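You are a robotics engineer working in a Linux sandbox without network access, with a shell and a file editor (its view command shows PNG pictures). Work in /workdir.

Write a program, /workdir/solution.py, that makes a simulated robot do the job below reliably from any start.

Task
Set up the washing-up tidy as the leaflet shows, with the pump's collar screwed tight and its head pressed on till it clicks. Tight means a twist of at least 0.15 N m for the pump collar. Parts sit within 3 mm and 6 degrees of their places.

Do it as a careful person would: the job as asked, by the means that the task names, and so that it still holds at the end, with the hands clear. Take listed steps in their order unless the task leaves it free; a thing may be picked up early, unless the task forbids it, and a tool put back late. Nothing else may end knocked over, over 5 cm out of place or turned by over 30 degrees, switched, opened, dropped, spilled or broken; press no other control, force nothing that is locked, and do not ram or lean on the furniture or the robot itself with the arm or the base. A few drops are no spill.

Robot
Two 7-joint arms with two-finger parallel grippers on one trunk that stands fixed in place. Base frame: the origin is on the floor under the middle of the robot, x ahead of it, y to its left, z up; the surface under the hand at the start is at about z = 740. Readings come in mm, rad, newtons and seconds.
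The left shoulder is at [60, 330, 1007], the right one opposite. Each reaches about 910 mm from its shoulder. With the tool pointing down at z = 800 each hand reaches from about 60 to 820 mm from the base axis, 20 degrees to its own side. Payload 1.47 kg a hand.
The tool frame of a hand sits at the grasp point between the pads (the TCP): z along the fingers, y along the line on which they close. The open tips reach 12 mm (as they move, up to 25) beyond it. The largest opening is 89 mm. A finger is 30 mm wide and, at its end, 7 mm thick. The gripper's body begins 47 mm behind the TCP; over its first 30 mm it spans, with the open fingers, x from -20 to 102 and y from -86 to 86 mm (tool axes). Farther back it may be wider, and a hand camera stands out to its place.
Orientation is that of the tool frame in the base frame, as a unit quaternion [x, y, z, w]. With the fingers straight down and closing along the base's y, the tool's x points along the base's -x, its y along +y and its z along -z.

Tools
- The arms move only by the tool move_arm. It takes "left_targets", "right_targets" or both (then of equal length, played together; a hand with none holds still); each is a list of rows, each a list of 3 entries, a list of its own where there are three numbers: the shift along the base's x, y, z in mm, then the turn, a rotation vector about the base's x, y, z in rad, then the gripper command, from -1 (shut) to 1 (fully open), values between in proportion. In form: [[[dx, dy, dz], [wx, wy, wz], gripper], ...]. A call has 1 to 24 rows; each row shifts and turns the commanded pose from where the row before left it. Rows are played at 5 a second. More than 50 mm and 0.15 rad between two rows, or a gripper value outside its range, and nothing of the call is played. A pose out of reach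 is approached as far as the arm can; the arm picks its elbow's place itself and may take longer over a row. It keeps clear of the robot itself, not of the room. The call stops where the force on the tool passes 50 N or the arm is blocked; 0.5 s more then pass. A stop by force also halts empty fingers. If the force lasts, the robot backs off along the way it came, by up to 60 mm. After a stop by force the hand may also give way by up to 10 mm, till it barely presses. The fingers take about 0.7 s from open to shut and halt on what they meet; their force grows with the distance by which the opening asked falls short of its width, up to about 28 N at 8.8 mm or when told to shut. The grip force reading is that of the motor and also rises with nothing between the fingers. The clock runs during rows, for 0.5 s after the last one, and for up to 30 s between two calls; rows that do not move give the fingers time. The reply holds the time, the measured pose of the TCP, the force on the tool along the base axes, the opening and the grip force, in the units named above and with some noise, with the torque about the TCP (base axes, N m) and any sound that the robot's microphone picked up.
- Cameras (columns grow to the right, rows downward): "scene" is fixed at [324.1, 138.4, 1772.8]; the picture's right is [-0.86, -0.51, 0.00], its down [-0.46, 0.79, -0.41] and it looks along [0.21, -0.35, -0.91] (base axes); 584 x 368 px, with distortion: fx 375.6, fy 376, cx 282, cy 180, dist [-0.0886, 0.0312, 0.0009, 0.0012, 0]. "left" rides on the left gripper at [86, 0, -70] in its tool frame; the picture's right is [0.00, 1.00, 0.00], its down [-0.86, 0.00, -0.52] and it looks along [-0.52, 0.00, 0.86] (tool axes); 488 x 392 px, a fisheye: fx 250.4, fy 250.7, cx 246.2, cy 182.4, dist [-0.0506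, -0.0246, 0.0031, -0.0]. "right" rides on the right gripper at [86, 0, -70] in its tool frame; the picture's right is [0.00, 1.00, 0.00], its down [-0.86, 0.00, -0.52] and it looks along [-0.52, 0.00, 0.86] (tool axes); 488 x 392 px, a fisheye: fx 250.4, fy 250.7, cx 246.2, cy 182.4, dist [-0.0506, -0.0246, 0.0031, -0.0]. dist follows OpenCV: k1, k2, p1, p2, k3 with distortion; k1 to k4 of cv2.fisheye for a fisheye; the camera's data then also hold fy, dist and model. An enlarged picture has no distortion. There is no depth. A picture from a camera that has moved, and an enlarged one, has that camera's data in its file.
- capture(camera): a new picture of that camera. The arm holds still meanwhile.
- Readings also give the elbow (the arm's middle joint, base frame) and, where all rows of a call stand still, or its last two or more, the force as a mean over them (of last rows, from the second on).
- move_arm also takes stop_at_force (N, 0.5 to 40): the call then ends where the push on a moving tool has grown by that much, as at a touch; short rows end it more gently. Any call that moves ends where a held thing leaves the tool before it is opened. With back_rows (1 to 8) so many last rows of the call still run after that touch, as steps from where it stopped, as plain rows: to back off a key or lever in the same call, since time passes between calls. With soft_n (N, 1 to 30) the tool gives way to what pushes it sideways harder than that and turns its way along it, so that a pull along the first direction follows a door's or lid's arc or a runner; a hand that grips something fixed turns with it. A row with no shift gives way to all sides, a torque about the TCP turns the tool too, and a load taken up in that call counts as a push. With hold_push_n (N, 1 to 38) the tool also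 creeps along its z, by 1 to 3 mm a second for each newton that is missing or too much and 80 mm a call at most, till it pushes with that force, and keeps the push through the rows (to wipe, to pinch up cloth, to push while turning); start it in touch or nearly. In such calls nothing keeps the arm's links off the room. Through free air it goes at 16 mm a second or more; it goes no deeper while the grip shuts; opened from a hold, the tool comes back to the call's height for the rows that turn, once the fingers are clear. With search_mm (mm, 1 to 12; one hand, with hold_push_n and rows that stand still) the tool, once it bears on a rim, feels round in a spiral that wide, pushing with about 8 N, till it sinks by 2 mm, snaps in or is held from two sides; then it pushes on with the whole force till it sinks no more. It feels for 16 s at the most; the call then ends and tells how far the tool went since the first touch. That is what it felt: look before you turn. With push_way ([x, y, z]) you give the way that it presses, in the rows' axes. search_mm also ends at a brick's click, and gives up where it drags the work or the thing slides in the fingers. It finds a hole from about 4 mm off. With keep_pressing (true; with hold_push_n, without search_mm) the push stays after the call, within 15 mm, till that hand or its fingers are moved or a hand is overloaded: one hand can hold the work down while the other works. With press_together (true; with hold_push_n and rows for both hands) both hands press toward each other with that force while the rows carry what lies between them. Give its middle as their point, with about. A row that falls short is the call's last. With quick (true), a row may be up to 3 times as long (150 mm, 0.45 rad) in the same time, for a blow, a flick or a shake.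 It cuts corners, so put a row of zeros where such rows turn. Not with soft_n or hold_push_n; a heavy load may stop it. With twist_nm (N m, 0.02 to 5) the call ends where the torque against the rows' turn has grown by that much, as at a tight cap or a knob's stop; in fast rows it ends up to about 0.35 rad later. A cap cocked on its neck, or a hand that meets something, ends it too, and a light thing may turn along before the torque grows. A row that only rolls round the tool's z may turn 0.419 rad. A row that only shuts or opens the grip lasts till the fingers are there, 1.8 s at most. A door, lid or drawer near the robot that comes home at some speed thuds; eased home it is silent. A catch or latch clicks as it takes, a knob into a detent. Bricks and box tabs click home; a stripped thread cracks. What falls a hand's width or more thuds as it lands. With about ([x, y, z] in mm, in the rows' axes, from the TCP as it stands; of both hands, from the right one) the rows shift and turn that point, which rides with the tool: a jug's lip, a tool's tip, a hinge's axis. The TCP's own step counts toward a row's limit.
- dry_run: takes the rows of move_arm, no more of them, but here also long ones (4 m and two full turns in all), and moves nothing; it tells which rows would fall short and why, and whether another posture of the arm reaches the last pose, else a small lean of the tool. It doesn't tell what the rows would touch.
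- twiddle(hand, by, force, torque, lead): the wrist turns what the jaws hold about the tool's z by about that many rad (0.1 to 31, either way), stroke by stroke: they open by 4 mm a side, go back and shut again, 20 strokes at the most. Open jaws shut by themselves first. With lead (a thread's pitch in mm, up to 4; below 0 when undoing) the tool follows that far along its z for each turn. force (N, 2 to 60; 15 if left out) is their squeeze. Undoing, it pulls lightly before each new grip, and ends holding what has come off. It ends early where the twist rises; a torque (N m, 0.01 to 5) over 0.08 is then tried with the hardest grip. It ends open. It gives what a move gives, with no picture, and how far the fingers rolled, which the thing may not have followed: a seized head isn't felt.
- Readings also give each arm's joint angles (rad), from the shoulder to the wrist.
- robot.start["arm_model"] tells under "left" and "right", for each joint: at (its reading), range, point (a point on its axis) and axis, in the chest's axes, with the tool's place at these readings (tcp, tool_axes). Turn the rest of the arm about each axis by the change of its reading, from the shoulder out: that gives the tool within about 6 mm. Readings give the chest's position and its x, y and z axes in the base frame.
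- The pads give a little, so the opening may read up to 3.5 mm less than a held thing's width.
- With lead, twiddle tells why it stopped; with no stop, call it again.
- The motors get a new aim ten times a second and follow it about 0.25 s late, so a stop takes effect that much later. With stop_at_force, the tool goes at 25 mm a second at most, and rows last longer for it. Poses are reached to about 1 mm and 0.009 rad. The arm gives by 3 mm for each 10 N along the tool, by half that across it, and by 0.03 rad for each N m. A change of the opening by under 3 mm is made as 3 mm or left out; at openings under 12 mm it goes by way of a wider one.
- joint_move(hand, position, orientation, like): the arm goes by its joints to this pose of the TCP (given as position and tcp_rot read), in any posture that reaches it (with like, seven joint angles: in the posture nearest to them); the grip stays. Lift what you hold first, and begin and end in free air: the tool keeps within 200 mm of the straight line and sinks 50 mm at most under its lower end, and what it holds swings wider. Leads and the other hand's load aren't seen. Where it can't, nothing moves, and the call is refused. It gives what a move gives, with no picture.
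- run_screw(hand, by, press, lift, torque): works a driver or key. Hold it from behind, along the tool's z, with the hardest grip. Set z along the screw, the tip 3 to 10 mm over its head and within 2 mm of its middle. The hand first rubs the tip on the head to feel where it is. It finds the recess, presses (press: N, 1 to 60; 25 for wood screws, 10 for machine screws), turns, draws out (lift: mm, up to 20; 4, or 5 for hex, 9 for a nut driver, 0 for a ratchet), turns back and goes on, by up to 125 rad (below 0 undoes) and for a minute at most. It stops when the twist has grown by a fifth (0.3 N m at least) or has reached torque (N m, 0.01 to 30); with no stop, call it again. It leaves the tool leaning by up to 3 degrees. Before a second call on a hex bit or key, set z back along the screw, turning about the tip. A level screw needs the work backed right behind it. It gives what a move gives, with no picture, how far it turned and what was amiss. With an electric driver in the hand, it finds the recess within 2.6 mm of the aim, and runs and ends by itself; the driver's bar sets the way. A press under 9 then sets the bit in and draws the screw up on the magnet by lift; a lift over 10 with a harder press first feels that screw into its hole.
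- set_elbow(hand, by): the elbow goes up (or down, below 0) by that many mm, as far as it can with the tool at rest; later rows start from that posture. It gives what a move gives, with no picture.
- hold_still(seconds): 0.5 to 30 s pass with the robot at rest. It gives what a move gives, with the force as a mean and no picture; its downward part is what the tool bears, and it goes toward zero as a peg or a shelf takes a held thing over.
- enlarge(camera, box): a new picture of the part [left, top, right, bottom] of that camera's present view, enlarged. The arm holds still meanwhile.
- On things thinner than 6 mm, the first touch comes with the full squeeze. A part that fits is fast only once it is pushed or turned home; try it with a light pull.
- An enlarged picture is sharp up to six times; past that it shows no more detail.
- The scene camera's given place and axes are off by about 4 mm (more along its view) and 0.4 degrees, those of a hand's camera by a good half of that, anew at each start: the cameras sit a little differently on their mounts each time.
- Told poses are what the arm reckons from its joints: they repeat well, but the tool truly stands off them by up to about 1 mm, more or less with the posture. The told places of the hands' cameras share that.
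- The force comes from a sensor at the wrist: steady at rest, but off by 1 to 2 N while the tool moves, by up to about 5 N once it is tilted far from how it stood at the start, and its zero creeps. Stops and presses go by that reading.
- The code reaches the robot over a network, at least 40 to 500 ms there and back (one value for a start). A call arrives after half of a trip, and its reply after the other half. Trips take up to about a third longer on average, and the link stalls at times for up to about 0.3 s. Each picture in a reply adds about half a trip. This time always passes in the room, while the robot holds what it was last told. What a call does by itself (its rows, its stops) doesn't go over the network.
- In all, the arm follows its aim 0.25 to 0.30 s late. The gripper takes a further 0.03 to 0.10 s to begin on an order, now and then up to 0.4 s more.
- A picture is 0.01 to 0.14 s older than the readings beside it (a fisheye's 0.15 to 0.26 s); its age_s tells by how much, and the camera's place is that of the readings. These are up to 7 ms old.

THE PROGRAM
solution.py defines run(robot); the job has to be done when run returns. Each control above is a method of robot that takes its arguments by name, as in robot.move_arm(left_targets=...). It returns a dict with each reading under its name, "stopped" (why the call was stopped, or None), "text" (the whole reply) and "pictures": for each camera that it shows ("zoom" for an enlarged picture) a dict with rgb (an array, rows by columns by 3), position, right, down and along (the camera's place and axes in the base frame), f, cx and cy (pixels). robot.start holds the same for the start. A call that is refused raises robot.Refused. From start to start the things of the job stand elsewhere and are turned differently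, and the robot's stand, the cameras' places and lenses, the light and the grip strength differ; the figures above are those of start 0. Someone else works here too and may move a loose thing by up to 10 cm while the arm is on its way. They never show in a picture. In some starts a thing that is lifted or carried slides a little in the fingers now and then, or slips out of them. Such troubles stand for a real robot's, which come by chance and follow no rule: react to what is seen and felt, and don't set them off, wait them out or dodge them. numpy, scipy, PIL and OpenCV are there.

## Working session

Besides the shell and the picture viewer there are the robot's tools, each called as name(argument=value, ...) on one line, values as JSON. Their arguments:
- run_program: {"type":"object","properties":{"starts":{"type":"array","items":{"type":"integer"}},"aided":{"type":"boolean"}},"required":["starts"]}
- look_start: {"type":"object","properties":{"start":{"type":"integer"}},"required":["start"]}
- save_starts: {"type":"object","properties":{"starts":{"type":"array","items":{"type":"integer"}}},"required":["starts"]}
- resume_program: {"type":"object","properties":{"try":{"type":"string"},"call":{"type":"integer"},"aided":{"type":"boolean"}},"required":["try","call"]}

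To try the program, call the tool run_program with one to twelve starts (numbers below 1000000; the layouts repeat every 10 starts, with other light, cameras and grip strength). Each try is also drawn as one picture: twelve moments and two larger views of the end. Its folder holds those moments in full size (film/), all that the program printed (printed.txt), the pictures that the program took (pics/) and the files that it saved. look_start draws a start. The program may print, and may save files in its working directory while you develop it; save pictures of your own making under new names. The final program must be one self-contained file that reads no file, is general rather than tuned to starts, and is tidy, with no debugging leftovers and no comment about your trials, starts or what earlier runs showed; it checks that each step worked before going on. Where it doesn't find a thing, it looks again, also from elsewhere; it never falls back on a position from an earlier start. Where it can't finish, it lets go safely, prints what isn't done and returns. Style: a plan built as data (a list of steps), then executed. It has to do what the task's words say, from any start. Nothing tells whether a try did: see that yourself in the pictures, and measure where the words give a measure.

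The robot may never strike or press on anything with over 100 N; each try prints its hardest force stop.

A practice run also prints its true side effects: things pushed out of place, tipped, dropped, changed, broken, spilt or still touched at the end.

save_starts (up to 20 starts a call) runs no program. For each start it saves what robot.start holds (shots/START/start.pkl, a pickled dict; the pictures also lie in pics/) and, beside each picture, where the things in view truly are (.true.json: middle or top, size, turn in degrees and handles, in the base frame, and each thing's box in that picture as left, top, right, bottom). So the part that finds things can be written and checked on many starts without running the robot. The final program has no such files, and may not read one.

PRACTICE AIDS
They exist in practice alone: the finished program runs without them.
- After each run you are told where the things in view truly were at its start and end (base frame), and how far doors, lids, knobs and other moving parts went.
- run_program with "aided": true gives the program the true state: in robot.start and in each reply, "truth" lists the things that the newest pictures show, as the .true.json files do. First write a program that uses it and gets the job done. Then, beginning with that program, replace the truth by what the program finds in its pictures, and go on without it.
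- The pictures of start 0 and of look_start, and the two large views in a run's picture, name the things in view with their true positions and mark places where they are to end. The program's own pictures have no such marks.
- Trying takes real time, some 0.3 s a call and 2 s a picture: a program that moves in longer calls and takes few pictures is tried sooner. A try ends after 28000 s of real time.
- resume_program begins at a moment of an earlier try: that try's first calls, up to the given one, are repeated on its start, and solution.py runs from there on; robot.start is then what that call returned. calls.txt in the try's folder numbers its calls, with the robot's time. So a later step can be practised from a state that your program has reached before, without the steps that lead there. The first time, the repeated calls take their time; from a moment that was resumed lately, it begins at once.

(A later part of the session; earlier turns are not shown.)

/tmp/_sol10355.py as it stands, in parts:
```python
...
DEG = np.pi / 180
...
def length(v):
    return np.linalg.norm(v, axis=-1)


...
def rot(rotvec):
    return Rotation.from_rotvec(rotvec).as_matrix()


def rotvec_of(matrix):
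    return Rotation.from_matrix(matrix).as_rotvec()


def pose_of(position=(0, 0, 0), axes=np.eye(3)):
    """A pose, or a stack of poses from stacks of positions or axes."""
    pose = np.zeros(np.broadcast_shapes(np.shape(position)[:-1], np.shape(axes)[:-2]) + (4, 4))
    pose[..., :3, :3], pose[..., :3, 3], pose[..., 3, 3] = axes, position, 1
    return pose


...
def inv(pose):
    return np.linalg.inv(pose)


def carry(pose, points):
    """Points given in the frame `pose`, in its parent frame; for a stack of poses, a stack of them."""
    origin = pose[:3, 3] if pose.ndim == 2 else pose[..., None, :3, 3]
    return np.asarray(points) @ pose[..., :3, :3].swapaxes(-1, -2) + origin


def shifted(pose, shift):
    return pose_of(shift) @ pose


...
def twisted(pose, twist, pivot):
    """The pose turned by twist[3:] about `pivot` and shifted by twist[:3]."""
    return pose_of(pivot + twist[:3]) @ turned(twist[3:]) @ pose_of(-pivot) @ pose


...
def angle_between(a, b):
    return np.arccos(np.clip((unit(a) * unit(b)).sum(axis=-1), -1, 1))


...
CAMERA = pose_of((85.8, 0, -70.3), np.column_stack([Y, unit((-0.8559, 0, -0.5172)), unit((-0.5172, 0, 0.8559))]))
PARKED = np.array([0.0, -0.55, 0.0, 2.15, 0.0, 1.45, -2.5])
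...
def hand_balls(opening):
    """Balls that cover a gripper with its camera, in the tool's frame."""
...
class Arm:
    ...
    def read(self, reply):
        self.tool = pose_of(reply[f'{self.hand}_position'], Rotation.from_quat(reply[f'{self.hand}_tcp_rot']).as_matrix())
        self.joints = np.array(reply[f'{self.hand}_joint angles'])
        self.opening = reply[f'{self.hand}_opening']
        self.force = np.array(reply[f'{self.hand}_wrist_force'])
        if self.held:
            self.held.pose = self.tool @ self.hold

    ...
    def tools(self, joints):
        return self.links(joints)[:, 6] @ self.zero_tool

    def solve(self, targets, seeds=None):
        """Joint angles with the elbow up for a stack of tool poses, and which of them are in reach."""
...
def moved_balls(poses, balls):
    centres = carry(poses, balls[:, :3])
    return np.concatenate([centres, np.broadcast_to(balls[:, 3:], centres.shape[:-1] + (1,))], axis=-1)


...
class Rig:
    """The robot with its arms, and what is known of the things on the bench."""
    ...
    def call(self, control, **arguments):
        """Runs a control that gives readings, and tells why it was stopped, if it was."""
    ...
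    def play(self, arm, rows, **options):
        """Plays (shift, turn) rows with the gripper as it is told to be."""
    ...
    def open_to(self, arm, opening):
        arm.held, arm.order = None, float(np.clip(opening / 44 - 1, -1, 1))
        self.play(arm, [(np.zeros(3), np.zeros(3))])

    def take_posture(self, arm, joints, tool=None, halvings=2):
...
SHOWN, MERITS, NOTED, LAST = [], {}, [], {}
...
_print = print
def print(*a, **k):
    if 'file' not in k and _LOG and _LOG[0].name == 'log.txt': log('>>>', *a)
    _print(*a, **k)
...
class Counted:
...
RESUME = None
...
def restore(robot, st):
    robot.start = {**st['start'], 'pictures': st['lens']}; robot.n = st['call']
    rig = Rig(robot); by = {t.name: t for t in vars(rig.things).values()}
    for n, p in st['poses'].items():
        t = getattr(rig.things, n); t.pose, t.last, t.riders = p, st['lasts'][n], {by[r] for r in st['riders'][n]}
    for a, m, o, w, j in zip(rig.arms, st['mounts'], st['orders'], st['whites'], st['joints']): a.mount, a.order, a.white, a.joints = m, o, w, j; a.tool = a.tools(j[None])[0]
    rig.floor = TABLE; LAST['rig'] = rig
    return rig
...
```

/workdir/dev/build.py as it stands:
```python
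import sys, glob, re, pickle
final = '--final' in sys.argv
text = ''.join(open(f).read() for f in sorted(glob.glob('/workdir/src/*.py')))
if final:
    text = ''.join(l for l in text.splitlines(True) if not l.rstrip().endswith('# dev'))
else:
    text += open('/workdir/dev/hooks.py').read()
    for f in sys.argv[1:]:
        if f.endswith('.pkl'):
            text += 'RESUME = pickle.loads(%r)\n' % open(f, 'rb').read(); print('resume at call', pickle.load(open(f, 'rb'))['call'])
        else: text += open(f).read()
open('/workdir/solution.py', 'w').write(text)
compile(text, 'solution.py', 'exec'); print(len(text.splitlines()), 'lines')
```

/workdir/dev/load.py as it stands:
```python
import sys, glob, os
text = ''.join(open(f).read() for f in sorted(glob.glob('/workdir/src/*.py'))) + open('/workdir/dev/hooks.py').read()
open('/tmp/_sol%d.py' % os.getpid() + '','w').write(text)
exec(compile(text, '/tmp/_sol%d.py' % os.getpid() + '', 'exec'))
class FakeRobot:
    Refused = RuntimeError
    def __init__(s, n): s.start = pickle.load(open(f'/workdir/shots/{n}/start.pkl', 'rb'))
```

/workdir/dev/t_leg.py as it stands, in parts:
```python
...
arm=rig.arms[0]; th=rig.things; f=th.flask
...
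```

```bash
cd /workdir && export OMP_NUM_THREADS=1 OPENBLAS_NUM_THREADS=1; cat > dev/t_leg2.py <<'EOF'
exec(open('/workdir/dev/t_leg.py').read().split('def rep')[0])
tree=cKDTree(carry(th.barrel.pose,th.barrel.skin))
s=np.linspace(0,0.7,50)
for j in (0,1,3,5,6):
    out=[]
    for lag in (-0.2,-0.1,-0.05,0.05,0.1,0.2):
        S=s[:,None]-lag*(np.arange(7)==j); T=arm.tools(a+np.clip(S,0,1)*(b-a))
        out.append((round(tree.query(carry(T@arm.hold,f.skin[::3]))[0].min()), round((tree.query(moved_balls(T,hand_balls(52))[...,:3])[0]-hand_balls(52)[:,3]).min())))
    _print('joint',j+1,out)
for d in (-0.1,0.1):
    # elbow swing of the goal
    b2,_=arm.solve(arm.tools(b[None]),(b+[0,0,0,0,0,0,0])[None])
T=arm.tools(a+s[:,None]*(b-a))
_print(np.round(carry(T@arm.hold,np.array([[0,0,0],[0,0,120.]]))[::5].reshape(-1,6)))
_print(np.round((T@CAMERA)[::5,:3,3]))
EOF
python3 dev/t_leg2.py; grep -n "flask" runs/039*/log.txt | cut -c1-200 | head -12
```

```text
joint 1 [(0, 4), (0, 20), (1, 23), (30, 16), (45, 3), (74, 0)]
joint 2 [(2, 6), (9, 18), (12, 23), (18, 29), (21, 31), (27, 32)]
joint 4 [(61, 31), (38, 25), (27, 26), (4, 19), (0, 15), (0, 25)]
joint 6 [(31, 18), (23, 23), (19, 25), (12, 25), (9, 20), (3, 12)]
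joint 7 [(28, 3), (21, 15), (18, 22), (12, 32), (9, 34), (3, 40)]
[[ 561.   93.  798.  561.   93.  918.]
 [ 595.  103.  816.  575.  107.  934.]
 [ 627.  115.  836.  588.  124.  949.]
 [ 657.  127.  858.  600.  143.  962.]
 [ 683.  141.  882.  611.  164.  975.]
 [ 707.  155.  908.  622.  186.  986.]
 [ 726.  170.  934.  632.  211.  997.]
 [ 741.  186.  962.  642.  236. 1008.]
 [ 751.  203.  989.  651.  263. 1018.]
 [ 757.  221. 1015.  660.  290. 1028.]]
[[ 560.  215.  871.]
 [ 597.  227.  886.]
 [ 632.  239.  905.]
 [ 664.  251.  927.]
 [ 693.  264.  953.]
 [ 717.  276.  981.]
 [ 735.  290. 1012.]
 [ 748.  303. 1043.]
 [ 756.  317. 1074.]
 [ 757.  332. 1105.]]
2:STEP 4 stand the flask in the square pocket call 177 t 364.1 cpu 1
3:  move flask left cost 3.9 w 52 flaw 0.0 seat | tilt 45 az -105 cam -105 -> tilt 45 az -90 cam 90 at [561.  93. 759.] up [0. 0. 1.]
4:   [0] flask mid [628.7 374.3 765.9] tilt 90.1 yaw -75.0 score 0.64 C 0.33 [0.62 0.67] share [1. 1.] moved 4.4 {t90 s0.71 C0.66 g354 c0.97 | t90 s0.71 C0.66 g356 c0.97 | t90 s0.53 C0.29 g252 c0.95}
6:   [1] flask mid [627.8 375.2 789.7] tilt 91.7 yaw -92.9 score 0.64 C 0.57 [0.66 0.64] share [0.86 0.96] moved 1.3 
7:  move flask left cost 2.3 w 52 flaw 0.0 seat | tilt 45 az -105 cam -104 -> tilt 47 az -89 cam 91 at [561.  93. 759.] up [0. 0. 1.]
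8:   [2] BAD flask mid [559.4 108.5 836. ] tilt 42.9 yaw -89.5 score 0.28 C 0.29 [0.36 0.21] share [0.9  0.89] moved 17.0 
10:>>> stand the flask in the square pocket: the flask is not seen where it should be
13:  seek flask [([538.0, 348.0, 770.0], 0.48)]
14:   [4] flask mid [538.1 347.6 771.1] tilt 97.5 yaw -97.8 score 0.78 C 0.76 [0.87 0.71] share [1. 1.] moved -1.0 {t97 s0.77 C0.80 g378 c0.92 | t97 s0.77 C0.80 g378 c0.92 | t99 s0.35 C0.20 g100 c0.91
15:  move flask left cost 4.4 w 52 flaw 0.0 seat | tilt 60 az -97 cam -97 -> tilt 38 az 90 cam -90 at [561.  95. 758.] up [0. 0. 1.]
16:   [5] flask mid [538.5 350.5 769.1] tilt 96.6 yaw -96.2 score 0.74 C 0.74 [0.81 0.7 ] share [1. 1.] moved 3.5 {t97 s0.76 C0.80 g378 c0.97 | t97 s0.76 C0.80 g378 c0.97 | t83 s0.60 C0.37 g297 c0.92}
18:   [6] flask mid [538.5 350.7 792.9] tilt 96.7 yaw -94.9 score 0.72 C 0.82 [0.84 0.64] share [0.83 0.97] moved 0.9 
```

```bash
cd /workdir && cat > dev/x_path.py <<'EOF'
def run(robot):
    robot = Counted(robot); rig = Rig(robot); arm = rig.arms[0]
    np.set_printoptions(precision=3)
    rig.take_posture(arm, np.array([0.0, -0.2, 0.0, 1.9, 0.0, 1.45, 0.0]))
    def test(shift, turn, n, **k):
        for sign in (1, -1):
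            q0 = arm.joints
            rig.play(arm, [(sign * np.array(shift, float), sign * np.array(turn, float))] * n, **k); q1 = arm.joints
            rig.call('hold_still', seconds=1.5)
            print('speed', (arm.joints - q0) / (0.2 * n), '\n  rest', arm.joints - q1)
    test((0, 0, 0), arm.tool[:3, 2] * 0.41, 4)
    test((0, 0, 0), (0, 0.149, 0), 4)
    test((0, 0, 0), (0.149, 0, 0), 4)
    test((49, 0, 0), (0, 0, 0), 4)
    test((0, 49, 0), (0, 0, 0), 4)
    test((0, 0, 0), (0, -0.3, 0), 2, quick=True)
    test((0, 100, 0), (0, 0, 0), 2, quick=True)
EOF
python3 dev/build.py dev/x_path.py
```

```text
2310 lines
```

run_program(starts=[9])

```text
start 9: the program ran to its end; ended at 62 s after 29 calls; force stops 0; side effects: none; picture: runs/045_start9/film.png
truly, at the start (base frame, mm): sponge cradle middle [444.0, 2.0, 770.0], turned -113.0 degrees; brush dish middle [616.0, -205.0, 763.0], turned -90.0 degrees; palm brush middle [671.0, -140.0, 786.0], turned -90.0 degrees; square flask middle [629.0, 371.0, 766.0], turned 75.0 degrees; pump barrel middle [651.0, 195.0, 823.0], turned -90.0 degrees; cloth rail middle [704.0, 0.0, 823.0], turned -90.0 degrees; pump collar middle [709.0, 212.0, 759.0], turned -3.0 degrees; pump head middle [666.0, 38.0, 761.0], turned -90.0 degrees; tidy tray middle [561.0, 10.0, 762.0], turned -90.0 degrees; tidy parts board middle [586.0, 10.0, 767.0], turned -90.0 degrees; red tape gun middle [390.0, 744.0, 769.0], turned 10.0 degrees
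truly, at the end (base frame, mm): sponge cradle middle [444.0, 2.0, 770.0], turned -113.0 degrees; brush dish middle [616.0, -205.0, 763.0], turned -90.0 degrees; palm brush middle [671.0, -140.0, 786.0], turned -90.0 degrees; square flask middle [629.0, 371.0, 766.0], turned 75.0 degrees; pump barrel middle [651.0, 195.0, 823.0], turned -90.0 degrees; cloth rail middle [704.0, 0.0, 823.0], turned -90.0 degrees; pump collar middle [709.0, 212.0, 759.0], turned -3.0 degrees; pump head middle [666.0, 38.0, 761.0], turned -90.0 degrees; tidy tray middle [561.0, 10.0, 762.0], turned -90.0 degrees; tidy parts board middle [586.0, 10.0, 767.0], turned -90.0 degrees
speed [ 0.184 -0.007 -0.161  0.009 -0.035 -0.009 -2.019] 
  rest [0.    0.001 0.002 0.    0.    0.    0.005]
speed [-0.175  0.007  0.155 -0.009  0.027  0.009  2.016] 
  rest [ 0.002  0.     0.     0.     0.     0.    -0.005]
speed [ 0.02   0.698  0.009 -0.84  -0.03   0.891  0.035] 
  rest [ 0.     0.003 -0.002 -0.002  0.     0.003  0.   ]
speed [-0.02  -0.7   -0.011  0.845  0.03  -0.894 -0.03 ] 
  rest [ 0.    -0.002  0.001  0.005  0.    -0.002  0.002]
speed [ 0.085  0.085  0.295  0.003 -0.667  0.14   0.454] 
  rest [ 0.     0.     0.     0.     0.     0.    -0.001]
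speed [-0.085 -0.079 -0.292 -0.011  0.664 -0.136 -0.452] 
  rest [ 0.     0.    -0.002  0.002  0.002  0.     0.001]
speed [ 0.037  0.986  0.006 -1.294 -0.055  0.31   0.029] 
  rest [ 0.    -0.005  0.     0.011  0.    -0.004  0.   ]
speed [-0.035 -0.986 -0.006  1.291  0.055 -0.31  -0.029] 
  rest [ 0.     0.    -0.002  0.     0.     0.     0.   ]
speed [-0.214  0.179 -0.311 -0.185 -0.032  0.005 -0.519] 
  rest [0. 0. 0. 0. 0. 0. 0.]
speed [ 0.223 -0.181  0.296  0.187  0.036 -0.005  0.515] 
  rest [0. 0. 0. 0. 0. 0. 0.]
speed [ 0.125 -1.103 -0.097  1.492 -0.025 -1.88   0.035] 
  rest [0.    0.    0.    0.    0.002 0.    0.   ]
speed [ 0.     1.095 -0.007 -1.48   0.     1.873 -0.005] 
  rest [0. 0. 0. 0. 0. 0. 0.]
speed [-0.44   0.382 -0.642 -0.405 -0.04   0.017 -1.083] 
  rest [ 0.     0.     0.     0.     0.    -0.002 -0.002]
speed [ 0.452 -0.382  0.62   0.41   0.035 -0.022  1.075] 
  rest [0. 0. 0. 0. 0. 0. 0.]
```

```bash
cd /workdir && cat runs/045_start9/printed.txt
```

```text
speed [ 0.184 -0.007 -0.161  0.009 -0.035 -0.009 -2.019] 
  rest [0.    0.001 0.002 0.    0.    0.    0.005]
speed [-0.175  0.007  0.155 -0.009  0.027  0.009  2.016] 
  rest [ 0.002  0.     0.     0.     0.     0.    -0.005]
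speed [ 0.02   0.698  0.009 -0.84  -0.03   0.891  0.035] 
  rest [ 0.     0.003 -0.002 -0.002  0.     0.003  0.   ]
speed [-0.02  -0.7   -0.011  0.845  0.03  -0.894 -0.03 ] 
  rest [ 0.    -0.002  0.001  0.005  0.    -0.002  0.002]
speed [ 0.085  0.085  0.295  0.003 -0.667  0.14   0.454] 
  rest [ 0.     0.     0.     0.     0.     0.    -0.001]
speed [-0.085 -0.079 -0.292 -0.011  0.664 -0.136 -0.452] 
  rest [ 0.     0.    -0.002  0.002  0.002  0.     0.001]
speed [ 0.037  0.986  0.006 -1.294 -0.055  0.31   0.029] 
  rest [ 0.    -0.005  0.     0.011  0.    -0.004  0.   ]
speed [-0.035 -0.986 -0.006  1.291  0.055 -0.31  -0.029] 
  rest [ 0.     0.    -0.002  0.     0.     0.     0.   ]
speed [-0.214  0.179 -0.311 -0.185 -0.032  0.005 -0.519] 
  rest [0. 0. 0. 0. 0. 0. 0.]
speed [ 0.223 -0.181  0.296  0.187  0.036 -0.005  0.515] 
  rest [0. 0. 0. 0. 0. 0. 0.]
speed [ 0.125 -1.103 -0.097  1.492 -0.025 -1.88   0.035] 
  rest [0.    0.    0.    0.    0.002 0.    0.   ]
speed [ 0.     1.095 -0.007 -1.48   0.     1.873 -0.005] 
  rest [0. 0. 0. 0. 0. 0. 0.]
speed [-0.44   0.382 -0.642 -0.405 -0.04   0.017 -1.083] 
  rest [ 0.     0.     0.     0.     0.    -0.002 -0.002]
speed [ 0.452 -0.382  0.62   0.41   0.035 -0.022  1.075] 
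  rest [0. 0. 0. 0. 0. 0. 0.]
```

```bash
cd /workdir && cat > dev/x_path.py <<'EOF'
from scipy.spatial.transform import Slerp
def run(robot):
    robot = Counted(robot); rig = Rig(robot); arm = rig.arms[0]
    def truth():
        t = robot.capture(camera='scene')['truth']
        t = t if isinstance(t, list) else t['things']
        return {x['name']: np.array(x.get('middle', x.get('top'))) for x in t}
    rig.take_posture(rig.arms[1], PARKED); rig.take_posture(arm, PARKED); rig.open_to(arm, 52)
    before = truth()['pump barrel']; print(before)
    a = np.array([0.15,0.32,0.02,2.03,1.06,0.95,1.03]); b = np.array([-0.46,0.56,0.03,1.17,0.99,1.55,-1.79])
    up = lambda q, h: arm.solve(shifted(arm.tools(q[None]), h * Z), q[None])[0][0]
    for k in range(2):
        rig.take_posture(arm, up(a, 200)); rig.take_posture(arm, up(a, 100)); rig.take_posture(arm, a); print(arm.joints)
        rig.take_posture(arm, b); print(arm.joints)
        rig.take_posture(arm, PARKED)
        print(truth()['pump barrel'])
EOF
python3 dev/build.py dev/x_path.py
```

```text
2309 lines
```

run_program(starts=[9], aided=true)

```text
start 9: the program ran to its end; ended at 40 s after 16 calls; force stops 0; side effects: none; picture: runs/046_start9/film.png
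truly, at the start (base frame, mm): sponge cradle middle [444.0, 2.0, 770.0], turned -113.0 degrees; brush dish middle [616.0, -205.0, 763.0], turned -90.0 degrees; palm brush middle [671.0, -140.0, 786.0], turned -90.0 degrees; square flask middle [629.0, 371.0, 766.0], turned 75.0 degrees; pump barrel middle [651.0, 195.0, 823.0], turned -90.0 degrees; cloth rail middle [704.0, 0.0, 823.0], turned -90.0 degrees; pump collar middle [709.0, 212.0, 759.0], turned -3.0 degrees; pump head middle [666.0, 38.0, 761.0], turned -90.0 degrees; tidy tray middle [561.0, 10.0, 762.0], turned -90.0 degrees; tidy parts board middle [586.0, 10.0, 767.0], turned -90.0 degrees; red tape gun middle [390.0, 744.0, 769.0], turned 10.0 degrees
truly, at the end (base frame, mm): sponge cradle middle [444.0, 2.0, 770.0], turned -113.0 degrees; brush dish middle [616.0, -205.0, 763.0], turned -90.0 degrees; palm brush middle [671.0, -140.0, 786.0], turned -90.0 degrees; square flask middle [629.0, 371.0, 766.0], turned 75.0 degrees; pump barrel middle [651.0, 195.0, 823.0], turned -90.0 degrees; cloth rail middle [704.0, 0.0, 823.0], turned -90.0 degrees; pump collar middle [709.0, 212.0, 759.0], turned -3.0 degrees; pump head middle [666.0, 38.0, 761.0], turned -90.0 degrees
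None
[0.13 0.32 0.04 2.03 1.06 0.95 1.03]
[-0.51  0.56  0.1   1.17  0.96  1.53 -1.78]
None
[0.14 0.32 0.03 2.03 1.06 0.95 1.03]
[-0.5   0.56  0.1   1.18  0.96  1.53 -1.78]
None
```

```bash
cd /workdir && cat > dev/x_path.py <<'EOF'
def run(robot):
    robot = Counted(robot); rig = Rig(robot); arm = rig.arms[0]
    rig.take_posture(rig.arms[1], PARKED); rig.take_posture(arm, PARKED); rig.open_to(arm, 0)
    def at(heading_, z):
        h = heading_ * DEG
        return arm.solve(pose_of((60 + 655 * np.cos(h), 330 + 655 * np.sin(h), z), rot((h + np.pi / 2) * Z) @ rot(np.pi * Y))[None])[0][0]
    for q in (at(-35.2, 1050), at(-35.2, 910), at(9.4, 910), at(9.4, 1050)):
        rig.take_posture(arm, q); print(np.round(q, 2), arm.joints, np.round(arm.tool[:3, 3]))
EOF
python3 dev/build.py dev/x_path.py
```

```text
2301 lines
```

run_program(starts=[9])

```text
start 9: the program ran to its end; ended at 20 s after 7 calls; force stops 0; side effects: none; picture: runs/047_start9/film.png
truly, at the start (base frame, mm): sponge cradle middle [444.0, 2.0, 770.0], turned -113.0 degrees; brush dish middle [616.0, -205.0, 763.0], turned -90.0 degrees; palm brush middle [671.0, -140.0, 786.0], turned -90.0 degrees; square flask middle [629.0, 371.0, 766.0], turned 75.0 degrees; pump barrel middle [651.0, 195.0, 823.0], turned -90.0 degrees; cloth rail middle [704.0, 0.0, 823.0], turned -90.0 degrees; pump collar middle [709.0, 212.0, 759.0], turned -3.0 degrees; pump head middle [666.0, 38.0, 761.0], turned -90.0 degrees; tidy tray middle [561.0, 10.0, 762.0], turned -90.0 degrees; tidy parts board middle [586.0, 10.0, 767.0], turned -90.0 degrees; red tape gun middle [390.0, 744.0, 769.0], turned 10.0 degrees
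truly, at the end (base frame, mm): sponge cradle middle [444.0, 2.0, 770.0], turned -113.0 degrees; brush dish middle [616.0, -205.0, 763.0], turned -90.0 degrees; palm brush middle [671.0, -140.0, 786.0], turned -90.0 degrees; square flask middle [629.0, 371.0, 766.0], turned 75.0 degrees; pump barrel middle [651.0, 195.0, 823.0], turned -90.0 degrees; cloth rail middle [704.0, 0.0, 823.0], turned -90.0 degrees; pump collar middle [709.0, 212.0, 759.0], turned -3.0 degrees; pump head middle [666.0, 38.0, 761.0], turned -90.0 degrees
[ 0.61  0.86  0.    0.58  0.    1.75 -1.57] [ 0.61  0.84  0.02  0.61 -0.02  1.74 -1.57] [ 590.  -44. 1032.]
[ 0.61  0.71  0.    1.2   0.    1.24 -1.57] [ 0.59  0.71  0.04  1.19 -0.03  1.24 -1.56] [595. -48. 910.]
[-0.16  0.71  0.    1.2   0.    1.24 -1.57] [-0.17  0.71  0.01  1.19 -0.    1.24 -1.57] [706. 436. 910.]
[-0.16  0.86  0.    0.58  0.    1.75 -1.57] [-0.17  0.84  0.01  0.61 -0.01  1.73 -1.57] [ 700.  436. 1031.]
```

```bash
cd /workdir && cat > dev/x_path.py <<'EOF'
def run(robot):
    robot = Counted(robot); rig = restore(robot, RESUME); rig.call('hold_still', seconds=0.5); arm = rig.arms[0]
    a = arm.joints.copy(); b = np.array([-0.46,0.56,0.03,1.17,0.99,1.55,-1.79]); print(a, np.round(arm.tool[:3, 3]))
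    for s in (0.08, 0.16, 0.24, 0.3, 0.36, 0.45):
        rig.take_posture(arm, a + s * (b - a)); rig.call('hold_still', seconds=0.5); print(s, arm.joints, np.round(arm.tool[:3, 3]), arm.force)
        r = robot.enlarge(camera='left', box=[94, 40, 394, 340])
        t = r['truth']; t = t if isinstance(t, list) else t['things']
        print([(x['name'], {k: v for k, v in x.items() if k not in ('name', 'box')}) for x in t if x['name'] in ('square flask', 'pump barrel')])
EOF
python3 dev/build.py dev/x_path.py runs/038_start119/state4.pkl
```

```text
resume at call 176
2302 lines
```

resume_program(try="041_start119", call=254, aided=true)

```text
start 119: the program ran to its end; ended at 533 s after 19 calls; force stops 0; side effects: tidy bottle is still touched; picture: runs/048_start119/film.png
truly, at the start (base frame, mm): sponge cradle middle [444.0, 2.0, 770.0], turned -113.0 degrees; brush dish middle [616.0, -205.0, 763.0], turned -90.0 degrees; palm brush middle [671.0, -140.0, 786.0], turned -90.0 degrees; square flask middle [629.0, 370.0, 766.0], turned 75.0 degrees; pump barrel middle [651.0, 195.0, 823.0], turned -90.0 degrees; cloth rail middle [704.0, 0.0, 823.0], turned -90.0 degrees; pump collar middle [709.0, 212.0, 759.0], turned -3.0 degrees; pump head middle [666.0, 37.0, 761.0], turned -90.0 degrees; tidy tray middle [561.0, 10.0, 762.0], turned -90.0 degrees; tidy parts board middle [586.0, 10.0, 767.0], turned -90.0 degrees
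truly, at the end (base frame, mm): sponge cradle middle [548.0, 10.0, 780.0], turned 90.0 degrees; brush dish middle [549.0, -72.0, 772.0], turned 120.0 degrees; palm brush middle [548.0, -71.0, 800.0], turned -107.0 degrees; square flask middle [685.0, 192.0, 972.0], turned 48.0 degrees; pump barrel middle [651.0, 195.0, 823.0], turned -90.0 degrees; cloth rail middle [704.0, 0.0, 823.0], turned -90.0 degrees; pump collar middle [709.0, 212.0, 759.0], turned -3.0 degrees; pump head middle [666.0, 37.0, 761.0], turned -90.0 degrees; tidy parts board middle [586.0, 10.0, 767.0], turned -90.0 degrees; tidy tray middle [561.0, 10.0, 762.0], turned -90.0 degrees
[0.13 0.32 0.05 2.03 1.05 0.94 1.03] [560. 103. 885.]
0.08 [0.08 0.34 0.05 1.97 1.05 0.99 0.8 ] [584. 118. 904.] [ 0.5 -0.2 -1.7]
[('square flask', {'centre': [588.0, 103.0, 875.0], 'size': [52.0, 52.0, 120.0], 'yaw': 81.0, 'tilt': 13, 'foot_top_z': [808.0, 942.0]}), ('pump barrel', {'centre': [651.0, 195.0, 823.0], 'size': [26.0, 26.0, 139.0], 'yaw': -90.0, 'tilt': 0, 'foot_top_z': [754.0, 893.0]})]
0.16 [0.03 0.36 0.05 1.89 1.04 1.04 0.58] [606. 136. 922.] [ 0.3  0.  -1.8]
[('square flask', {'centre': [614.0, 119.0, 895.0], 'size': [52.0, 52.0, 120.0], 'yaw': 72.0, 'tilt': 23, 'foot_top_z': [827.0, 962.0]}), ('pump barrel', {'centre': [651.0, 195.0, 823.0], 'size': [26.0, 26.0, 139.0], 'yaw': -90.0, 'tilt': 0, 'foot_top_z': [754.0, 893.0]})]
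0.24 [-0.02  0.38  0.05  1.83  1.04  1.09  0.35] [626. 155. 941.] [ 0.5 -0.1 -1.5]
[('square flask', {'centre': [637.0, 137.0, 916.0], 'size': [52.0, 52.0, 120.0], 'yaw': 64.0, 'tilt': 33, 'foot_top_z': [851.0, 981.0]}), ('pump barrel', {'centre': [651.0, 195.0, 823.0], 'size': [26.0, 26.0, 139.0], 'yaw': -90.0, 'tilt': 0, 'foot_top_z': [754.0, 893.0]})]
0.3 [-0.06  0.39  0.05  1.77  1.03  1.13  0.19] [640. 171. 955.] [ 0.4 -0.1 -1.9]
[('square flask', {'centre': [653.0, 151.0, 932.0], 'size': [52.0, 52.0, 120.0], 'yaw': 59.0, 'tilt': 41, 'foot_top_z': [868.0, 995.0]}), ('pump barrel', {'centre': [651.0, 195.0, 823.0], 'size': [26.0, 26.0, 139.0], 'yaw': -90.0, 'tilt': 0, 'foot_top_z': [754.0, 893.0]})]
0.36 [-0.09  0.41  0.05  1.72  1.03  1.16  0.02] [652. 188. 969.] [ 0.5 -0.3 -1.5]
[('square flask', {'centre': [667.0, 167.0, 948.0], 'size': [52.0, 52.0, 120.0], 'yaw': 54.0, 'tilt': 48, 'foot_top_z': [885.0, 1010.0]}), ('pump barrel', {'centre': [651.0, 195.0, 823.0], 'size': [26.0, 26.0, 139.0], 'yaw': -90.0, 'tilt': 0, 'foot_top_z': [754.0, 893.0]})]
0.45 [-0.15  0.43  0.06  1.65  1.02  1.21 -0.24] [668. 214. 990.] [ 0.4  0.1 -1.7]
[('square flask', {'centre': [685.0, 192.0, 972.0], 'size': [52.0, 52.0, 120.0], 'yaw': 48.0, 'tilt': 59, 'foot_top_z': [913.0, 1031.0]}), ('pump barrel', {'centre': [651.0, 195.0, 823.0], 'size': [26.0, 26.0, 139.0], 'yaw': -90.0, 'tilt': 0, 'foot_top_z': [754.0, 893.0]})]
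```

```bash
cd /workdir && cat > dev/x_path.py <<'EOF'
def run(robot):
    robot = Counted(robot); rig = restore(robot, RESUME); rig.call('hold_still', seconds=0.5); arm = rig.arms[0]
    a = arm.joints.copy(); b = np.array([-0.46,0.56,0.03,1.17,0.99,1.55,-1.79]); print(LAST['t'], a, np.round(arm.tool[:3, 3]))
    for s in (1.0,):
        rig.take_posture(arm, a + s * (b - a)); print(LAST['t'], s, arm.joints, np.round(arm.tool[:3, 3]), arm.force)
EOF
python3 dev/build.py dev/x_path.py runs/038_start119/state4.pkl
```

```text
resume at call 176
2299 lines
```

resume_program(try="041_start119", call=254, aided=true)

```text
start 119: the program ran to its end; ended at 517 s after 2 calls; force stops 0; side effects: tidy bottle is still touched; picture: runs/049_start119/film.png
truly, at the start (base frame, mm): sponge cradle middle [444.0, 2.0, 770.0], turned -113.0 degrees; brush dish middle [616.0, -205.0, 763.0], turned -90.0 degrees; palm brush middle [671.0, -140.0, 786.0], turned -90.0 degrees; square flask middle [629.0, 370.0, 766.0], turned 75.0 degrees; pump barrel middle [651.0, 195.0, 823.0], turned -90.0 degrees; cloth rail middle [704.0, 0.0, 823.0], turned -90.0 degrees; pump collar middle [709.0, 212.0, 759.0], turned -3.0 degrees; pump head middle [666.0, 37.0, 761.0], turned -90.0 degrees; tidy tray middle [561.0, 10.0, 762.0], turned -90.0 degrees; tidy parts board middle [586.0, 10.0, 767.0], turned -90.0 degrees
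truly, at the end (base frame, mm): sponge cradle middle [581.0, 35.0, 780.0], turned 85.0 degrees; brush dish middle [574.0, -47.0, 772.0], turned 115.0 degrees; palm brush middle [574.0, -47.0, 800.0], turned -112.0 degrees; square flask middle [709.0, 369.0, 1091.0], turned -76.0 degrees; pump barrel middle [703.0, 210.0, 824.0], turned -95.0 degrees; cloth rail middle [737.0, 10.0, 823.0], turned -95.0 degrees; pump collar middle [760.0, 221.0, 759.0], turned -8.0 degrees; pump head middle [701.0, 51.0, 761.0], turned -95.0 degrees
511.7 [0.13 0.32 0.05 2.03 1.05 0.94 1.03] [560. 103. 885.]
517.2 1.0 [-0.48  0.56  0.06  1.16  0.98  1.55 -1.78] [ 698.  402. 1107.] [ 0.4 -0.2 -1.6]
```

```bash
cd /workdir && cat runs/048_start119/calls.txt | tail -n 20 | tr '\n' ';'; cat > dev/x_path.py <<'EOF'
def run(robot):
    robot = Counted(robot); rig = restore(robot, RESUME); rig.call('hold_still', seconds=0.5); arm = rig.arms[0]
    a = arm.joints.copy(); b = np.array([-0.46,0.56,0.03,1.17,0.99,1.55,-1.79]); print(LAST['t'], a, np.round(arm.tool[:3, 3]))
    for s in (0.45, 0.6, 0.7, 0.8, 0.9, 0.95):
        t0 = LAST['t']; rig.take_posture(arm, a + s * (b - a)); print(s, 'took %.1f expected %.1f' % (LAST['t'] - t0, 1 + 1.1 * 2.82 * s), arm.joints)
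        t = robot.capture(camera='scene')['truth']; t = t if isinstance(t, list) else t['things']
        print([(x['name'], x['centre']) for x in t if x['name'] in ('cloth rail', 'pump barrel', 'tidy tray')])
        for u in (0.45, 0.36, 0.3, 0.24, 0.16, 0): rig.take_posture(arm, a + u * (b - a))
EOF
python3 dev/build.py dev/x_path.py runs/038_start119/state4.pkl
```

```text
254 510.2 s hold_still;255 511.7 s hold_still;256 513.1 s joint_move;257 514.5 s hold_still;258 514.9 s enlarge;259 516.6 s joint_move;260 518.0 s hold_still;261 518.5 s enlarge;262 520.1 s joint_move;263 521.5 s hold_still;264 521.9 s enlarge;265 523.5 s joint_move;266 524.9 s hold_still;267 525.3 s enlarge;268 526.9 s joint_move;269 528.3 s hold_still;270 528.7 s enlarge;271 530.4 s joint_move;272 531.8 s hold_still;273 532.2 s enlarge;resume at call 176
2302 lines
```

resume_program(try="041_start119", call=254, aided=true)

```text
start 119: the program ran to its end; ended at 595 s after 49 calls; force stops 0; side effects: tidy bottle is still touched; picture: runs/050_start119/film.png
truly, at the start (base frame, mm): sponge cradle middle [444.0, 2.0, 770.0], turned -113.0 degrees; brush dish middle [616.0, -205.0, 763.0], turned -90.0 degrees; palm brush middle [671.0, -140.0, 786.0], turned -90.0 degrees; square flask middle [629.0, 370.0, 766.0], turned 75.0 degrees; pump barrel middle [651.0, 195.0, 823.0], turned -90.0 degrees; cloth rail middle [704.0, 0.0, 823.0], turned -90.0 degrees; pump collar middle [709.0, 212.0, 759.0], turned -3.0 degrees; pump head middle [666.0, 37.0, 761.0], turned -90.0 degrees; tidy tray middle [561.0, 10.0, 762.0], turned -90.0 degrees; tidy parts board middle [586.0, 10.0, 767.0], turned -90.0 degrees
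truly, at the end (base frame, mm): sponge cradle middle [589.0, 50.0, 793.0], turned 90.0 degrees; brush dish middle [584.0, -32.0, 772.0], turned 114.0 degrees; palm brush middle [584.0, -32.0, 800.0], turned -114.0 degrees; square flask middle [560.0, 84.0, 852.0], turned 90.0 degrees; pump barrel middle [719.0, 221.0, 824.0], turned -96.0 degrees; cloth rail middle [747.0, 21.0, 823.0], turned -97.0 degrees; pump collar middle [777.0, 231.0, 759.0], turned -9.0 degrees; pump head middle [714.0, 62.0, 761.0], turned -97.0 degrees; tidy tray middle [606.0, 47.0, 762.0], turned -97.0 degrees; tidy parts board middle [631.0, 45.0, 767.0], turned -97.0 degrees
511.7 [0.13 0.32 0.05 2.03 1.05 0.94 1.03] [560. 103. 885.]
0.45 took 2.6 expected 2.4 [-0.16  0.43  0.07  1.65  1.02  1.21 -0.24]
[('pump barrel', [651.0, 195.0, 823.0]), ('cloth rail', [704.0, 0.0, 823.0]), ('tidy tray', [561.0, 10.0, 762.0])]
0.6 took 3.1 expected 2.9 [-0.24  0.46  0.06  1.51  1.    1.3  -0.65]
[('pump barrel', [651.0, 195.0, 823.0]), ('cloth rail', [704.0, 0.0, 823.0]), ('tidy tray', [561.0, 10.0, 762.0])]
0.7 took 3.6 expected 3.2 [-0.31  0.49  0.07  1.43  0.99  1.36 -0.94]
[('pump barrel', [651.0, 194.0, 824.0]), ('cloth rail', [704.0, 0.0, 823.0]), ('tidy tray', [561.0, 10.0, 762.0])]
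0.8 took 4.4 expected 3.5 [-0.35  0.52  0.05  1.34  1.    1.43 -1.23]
[('pump barrel', [658.0, 200.0, 824.0]), ('cloth rail', [711.0, 5.0, 823.0])]
0.9 took 4.8 expected 3.8 [-0.43  0.54  0.07  1.26  0.98  1.48 -1.5 ]
[('pump barrel', [719.0, 221.0, 824.0]), ('cloth rail', [748.0, 21.0, 823.0])]
0.95 took 5.2 expected 3.9 [-0.44  0.55  0.05  1.22  0.99  1.51 -1.65]
[('pump barrel', [719.0, 221.0, 824.0]), ('cloth rail', [748.0, 21.0, 823.0])]
```

```bash
cd /workdir && export OMP_NUM_THREADS=1 OPENBLAS_NUM_THREADS=1; cat > dev/t_leg2.py <<'EOF'
exec(open('/workdir/dev/t_leg.py').read().split('def rep')[0])
tree=cKDTree(carry(th.barrel.pose,th.barrel.skin))
a=np.array([0.13,0.32,0.05,2.03,1.05,0.94,1.03])
hold=pose_of((2,-2,4))@twisted(arm.hold,np.array([0,0,0,0,-5*DEG,0]),np.zeros(3))
s=np.linspace(0,1,60)
for e in (0.45,0.6,0.7,0.8,0.9,0.95,1):
    q=a+e*(b-a); T=arm.tools(a+s[:,None]*(q-a))
    S=pose_of(T[0,:3,3]+s[:,None]*(T[-1,:3,3]-T[0,:3,3]),Slerp([0,1],Rotation.from_matrix(T[[0,-1],:3,:3]))(s).as_matrix())
    J=[a]
    for t in S[1:]: J.append(arm.solve(t[None],J[-1][None])[0][0])
    J=np.array(J)
    tilt=lambda P: angle_between((P@hold)[:,:3,2],Z).max()/DEG
    _print(e,'joint gap %.0f slerp gap %.0f'%tuple(tree.query(carry(P@hold,f.skin[::2]))[0].min() for P in (T,S)),'time joint %.1f slerp %.1f'%(1.2+1.1*np.abs(q-a).max(),1.2+1.1*np.abs(np.diff(J,axis=0)).max(axis=1).sum()),'tilt %.0f %.0f end %.0f'%(tilt(T),tilt(S),tilt(T[-1:])),'turn %.2f'%length(rotvec_of((inv(T[0])@T[-1])[:3,:3])), 'dev %.0f'%length((T-S)[:,:3,3]).max(), 'max rot dev %.2f'%max(length(rotvec_of((inv(x)@y)[:3,:3])) for x,y in zip(T,S)))
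EOF
python3 dev/t_leg2.py
```

```text
0.45 joint gap 18 slerp gap 10 time joint 2.6 slerp 2.6 tilt 59 59 end 59 turn 1.33 dev 11 max rot dev 0.04
0.6 joint gap 18 slerp gap 2 time joint 3.1 slerp 3.1 tilt 77 77 end 77 turn 1.78 dev 19 max rot dev 0.07
0.7 joint gap 18 slerp gap 0 time joint 3.4 slerp 3.4 tilt 86 86 end 86 turn 2.08 dev 26 max rot dev 0.10
0.8 joint gap 18 slerp gap 0 time joint 3.7 slerp 3.7 tilt 94 94 end 94 turn 2.37 dev 34 max rot dev 0.13
0.9 joint gap 19 slerp gap 0 time joint 4.0 slerp 4.0 tilt 98 98 end 98 turn 2.67 dev 42 max rot dev 0.16
0.95 joint gap 19 slerp gap 0 time joint 4.1 slerp 4.2 tilt 99 99 end 99 turn 2.82 dev 47 max rot dev 0.18
1 joint gap 19 slerp gap 0 time joint 4.3 slerp 4.3 tilt 99 99 end 99 turn 2.97 dev 52 max rot dev 0.20
```

```bash
cd /workdir && cat > dev/x_path.py <<'EOF'
def run(robot):
    robot = Counted(robot); rig = Rig(robot); arm = rig.arms[0]
    rig.take_posture(rig.arms[1], PARKED); rig.take_posture(arm, PARKED); rig.open_to(arm, 0)
    def at(heading_, z):
        h = heading_ * DEG
        return arm.solve(pose_of((60 + 606 * np.cos(h), 330 + 606 * np.sin(h), z), rot((h + np.pi / 2) * Z) @ rot(np.pi * Y))[None])[0][0]
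    for q in (at(-42.9, 1000), at(-42.9, 913), at(17.1, 913), at(17.1, 1000)):
        rig.take_posture(arm, q); print(LAST['t'], np.round(q, 2), arm.joints, np.round(arm.tool[:3, 3]))
EOF
python3 dev/build.py dev/x_path.py
```

```text
2301 lines
```

run_program(starts=[9])

```text
start 9: the program ran to its end; ended at 17 s after 7 calls; force stops 0; side effects: none; picture: runs/051_start9/film.png
truly, at the start (base frame, mm): sponge cradle middle [444.0, 2.0, 770.0], turned -113.0 degrees; brush dish middle [616.0, -205.0, 763.0], turned -90.0 degrees; palm brush middle [671.0, -140.0, 786.0], turned -90.0 degrees; square flask middle [629.0, 371.0, 766.0], turned 75.0 degrees; pump barrel middle [651.0, 195.0, 823.0], turned -90.0 degrees; cloth rail middle [704.0, 0.0, 823.0], turned -90.0 degrees; pump collar middle [709.0, 212.0, 759.0], turned -3.0 degrees; pump head middle [666.0, 38.0, 761.0], turned -90.0 degrees; tidy tray middle [561.0, 10.0, 762.0], turned -90.0 degrees; tidy parts board middle [586.0, 10.0, 767.0], turned -90.0 degrees; red tape gun middle [390.0, 744.0, 769.0], turned 10.0 degrees
truly, at the end (base frame, mm): sponge cradle middle [441.0, 50.0, 761.0], turned -79.0 degrees; brush dish middle [704.0, 102.0, 763.0], turned -80.0 degrees; palm brush middle [746.0, 158.0, 786.0], turned -83.0 degrees; square flask middle [595.0, 680.0, 766.0], turned 99.0 degrees; pump barrel middle [668.0, 539.0, 824.0], turned -81.0 degrees; cloth rail middle [757.0, 355.0, 823.0], turned -79.0 degrees; pump collar middle [728.0, 528.0, 759.0], turned 1.0 degrees; pump head middle [712.0, 345.0, 761.0], turned -91.0 degrees; tidy parts board middle [639.0, 343.0, 767.0], turned -79.0 degrees; tidy tray middle [613.0, 320.0, 762.0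], turned -80.0 degrees; red tape gun middle [390.0, 744.0, 769.0], turned 10.0 degrees
12.6 [ 0.75  0.47  0.    1.32  0.    1.35 -1.57] [ 0.71  0.47  0.05  1.32 -0.03  1.35 -1.56] [ 504.  -83. 1000.]
13.9 [ 0.75  0.51  0.    1.51  0.    1.12 -1.57] [ 0.7   0.51  0.06  1.51 -0.04  1.13 -1.55] [504. -83. 913.]
16.0 [-0.3   0.51  0.    1.51  0.    1.12 -1.57] [-0.31  0.5   0.01  1.52 -0.    1.12 -1.57] [638. 508. 913.]
17.3 [-0.3   0.47  0.    1.32  0.    1.35 -1.57] [-0.31  0.46  0.01  1.33 -0.01  1.35 -1.57] [ 639.  508. 1000.]
```

```bash
cd /workdir && export OMP_NUM_THREADS=1 OPENBLAS_NUM_THREADS=1; cat dev/t_route.py; cat dev/t_plan.py; cat dev/load.py; cat src/a_geometry.py | sed -n 1,110p
```

```text
exec(open('/workdir/dev/sim.py').read())
_fr=find_route; CASES=[]
def find_route(arm, room, goal):
    r=_fr(arm,room,goal)
    if r is None and len(CASES)<int(os.environ.get('N',3)):
        CASES.append(1)
        ends=arm.balls(np.array([arm.joints,goal])); 
        _print(' fail',arm.hand,'held',arm.held and arm.held.name,'from',np.round(arm.joints,2),'to',np.round(goal,2),'floor',room.floor)
        _print('    gaps',room.clearance(ends),'other arm',room.to_other_arm(ends).min(axis=1)-15,'tools',np.round(arm.tools(np.array([arm.joints,goal]))[:,:3,3]).tolist())
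        line=arm.balls(np.linspace(arm.joints,goal,25)); _print('    line',np.round(room.clearance(line)).astype(int)); _print('    oth ',np.round(room.to_other_arm(line).min(axis=1)-15).astype(int))
        _print('    ',[l for l in OUT if 'move' in l][-1:])
    return r
for s in sys.argv[1:]: CASES.clear(); simulate(int(s))
exec(open('/workdir/dev/load.py').read())
def from_fit(run, k):
    st=pickle.load(open(f'/workdir/runs/{run}/state1.pkl','rb')); rig=restore(Counted(FakeRobot(0)),st)
    d=pickle.load(open(f'/workdir/runs/{run}/fits/{k:03d}.pkl','rb'))
    for n,p in d['poses'].items(): getattr(rig.things,n).pose=p
    thing=next(t for t in vars(rig.things).values() if t.name==d['name'])
    arms={a.hand:a for a in rig.arms}
    for h,a in arms.items(): a.mount=d['mounts'][h]; a.white=d['whites'][h]
    views=[View({**r['pic'],'rgb':cv2.imdecode(r['png'],1)},arms[r['hand']],r['balls'].astype(float)) for r in d['views']]
    return rig,thing,d['pose'],views
if __name__=='__main__' and 't_plan' in sys.argv[0]:
    for k in map(int,sys.argv[2:]):
        rig,thing,pose,views=from_fit(sys.argv[1],k); thing.pose=pose
        t0=time.time(); next_move(rig,next(s for s in vars(rig.seats).values() if s.part is thing),True); print(k,len(thing.grips),time.time()-t0)
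import sys, glob, os
text = ''.join(open(f).read() for f in sorted(glob.glob('/workdir/src/*.py'))) + open('/workdir/dev/hooks.py').read()
open('/tmp/_sol%d.py' % os.getpid() + '','w').write(text)
exec(compile(text, '/tmp/_sol%d.py' % os.getpid() + '', 'exec'))
class FakeRobot:
    Refused = RuntimeError
    def __init__(s, n): s.start = pickle.load(open(f'/workdir/shots/{n}/start.pkl', 'rb'))
"""Sets up the washing-up tidy as its leaflet shows.

The parts are found and measured by fitting their shapes to the pictures of the hand cameras.
Grips and paths are chosen with a model of the arms and of the things on the bench.
Lengths are in mm and angles in rad; a pose is a 4 x 4 matrix.
"""
import itertools
from contextlib import contextmanager, suppress
from dataclasses import dataclass, replace
from functools import cached_property, lru_cache, partial
from operator import attrgetter, itemgetter
from types import SimpleNamespace

import cv2
import numpy as np
from scipy.sparse.csgraph import dijkstra
from scipy.spatial import Delaunay, cKDTree
from scipy.spatial.transform import Rotation

X, Y, Z = np.eye(3)
DEG = np.pi / 180


# ---------------------------------------------------------------- poses

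def length(v):
    return np.linalg.norm(v, axis=-1)


def unit(v):
    return np.asarray(v, float) / np.maximum(length(v), 1e-9)[..., None]


def rot(rotvec):
    return Rotation.from_rotvec(rotvec).as_matrix()


def rotvec_of(matrix):
    return Rotation.from_matrix(matrix).as_rotvec()


def pose_of(position=(0, 0, 0), axes=np.eye(3)):
    """A pose, or a stack of poses from stacks of positions or axes."""
    pose = np.zeros(np.broadcast_shapes(np.shape(position)[:-1], np.shape(axes)[:-2]) + (4, 4))
    pose[..., :3, :3], pose[..., :3, 3], pose[..., 3, 3] = axes, position, 1
    return pose


def turned(rotvec):
    return pose_of(axes=rot(rotvec))


def inv(pose):
    return np.linalg.inv(pose)


def carry(pose, points):
    """Points given in the frame `pose`, in its parent frame; for a stack of poses, a stack of them."""
    origin = pose[:3, 3] if pose.ndim == 2 else pose[..., None, :3, 3]
    return np.asarray(points) @ pose[..., :3, :3].swapaxes(-1, -2) + origin


def shifted(pose, shift):
    return pose_of(shift) @ pose


def backed(tool, by):
    """The tool's pose drawn back along its fingers."""
    return tool @ pose_of(np.multiply.outer(by, -Z))


def spins(count):
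    """Turns about z, evenly spread round the circle."""
    return turned(np.outer(np.arange(count) * 2 * np.pi / count, Z))


def twisted(pose, twist, pivot):
    """The pose turned by twist[3:] about `pivot` and shifted by twist[:3]."""
    return pose_of(pivot + twist[:3]) @ turned(twist[3:]) @ pose_of(-pivot) @ pose


def twist_between(before, after, point):
    """The shift of a point of a body, and the body's turn, from one pose to another."""
    return np.hstack([carry(after, point) - carry(before, point), rotvec_of(after[:3, :3] @ before[:3, :3].T)])


def angle_between(a, b):
    return np.arccos(np.clip((unit(a) * unit(b)).sum(axis=-1), -1, 1))


def turn_onto(a, b):
    """The shortest rotation vector that turns direction a into direction b."""
    return unit(np.cross(a, b)) * angle_between(a, b)


def levelled(pose, pivot):
    """The pose stood upright about a point of its own."""
    return pose_of(carry(pose, pivot), rot(heading(pose[:3, 0]) * Z)) @ pose_of(-pivot)


def spread_ways(count):
    """Directions spread evenly over all sides."""
    heights, turns = np.linspace(-1, 1, 2 * count + 1)[1::2], 2.4 * np.arange(count)
    return np.column_stack([np.sqrt(1 - heights ** 2)[:, None] * np.column_stack([np.cos(turns), np.sin(turns)]), heights])


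def heading(direction):
    return np.arctan2(direction[..., 1], direction[..., 0])
```

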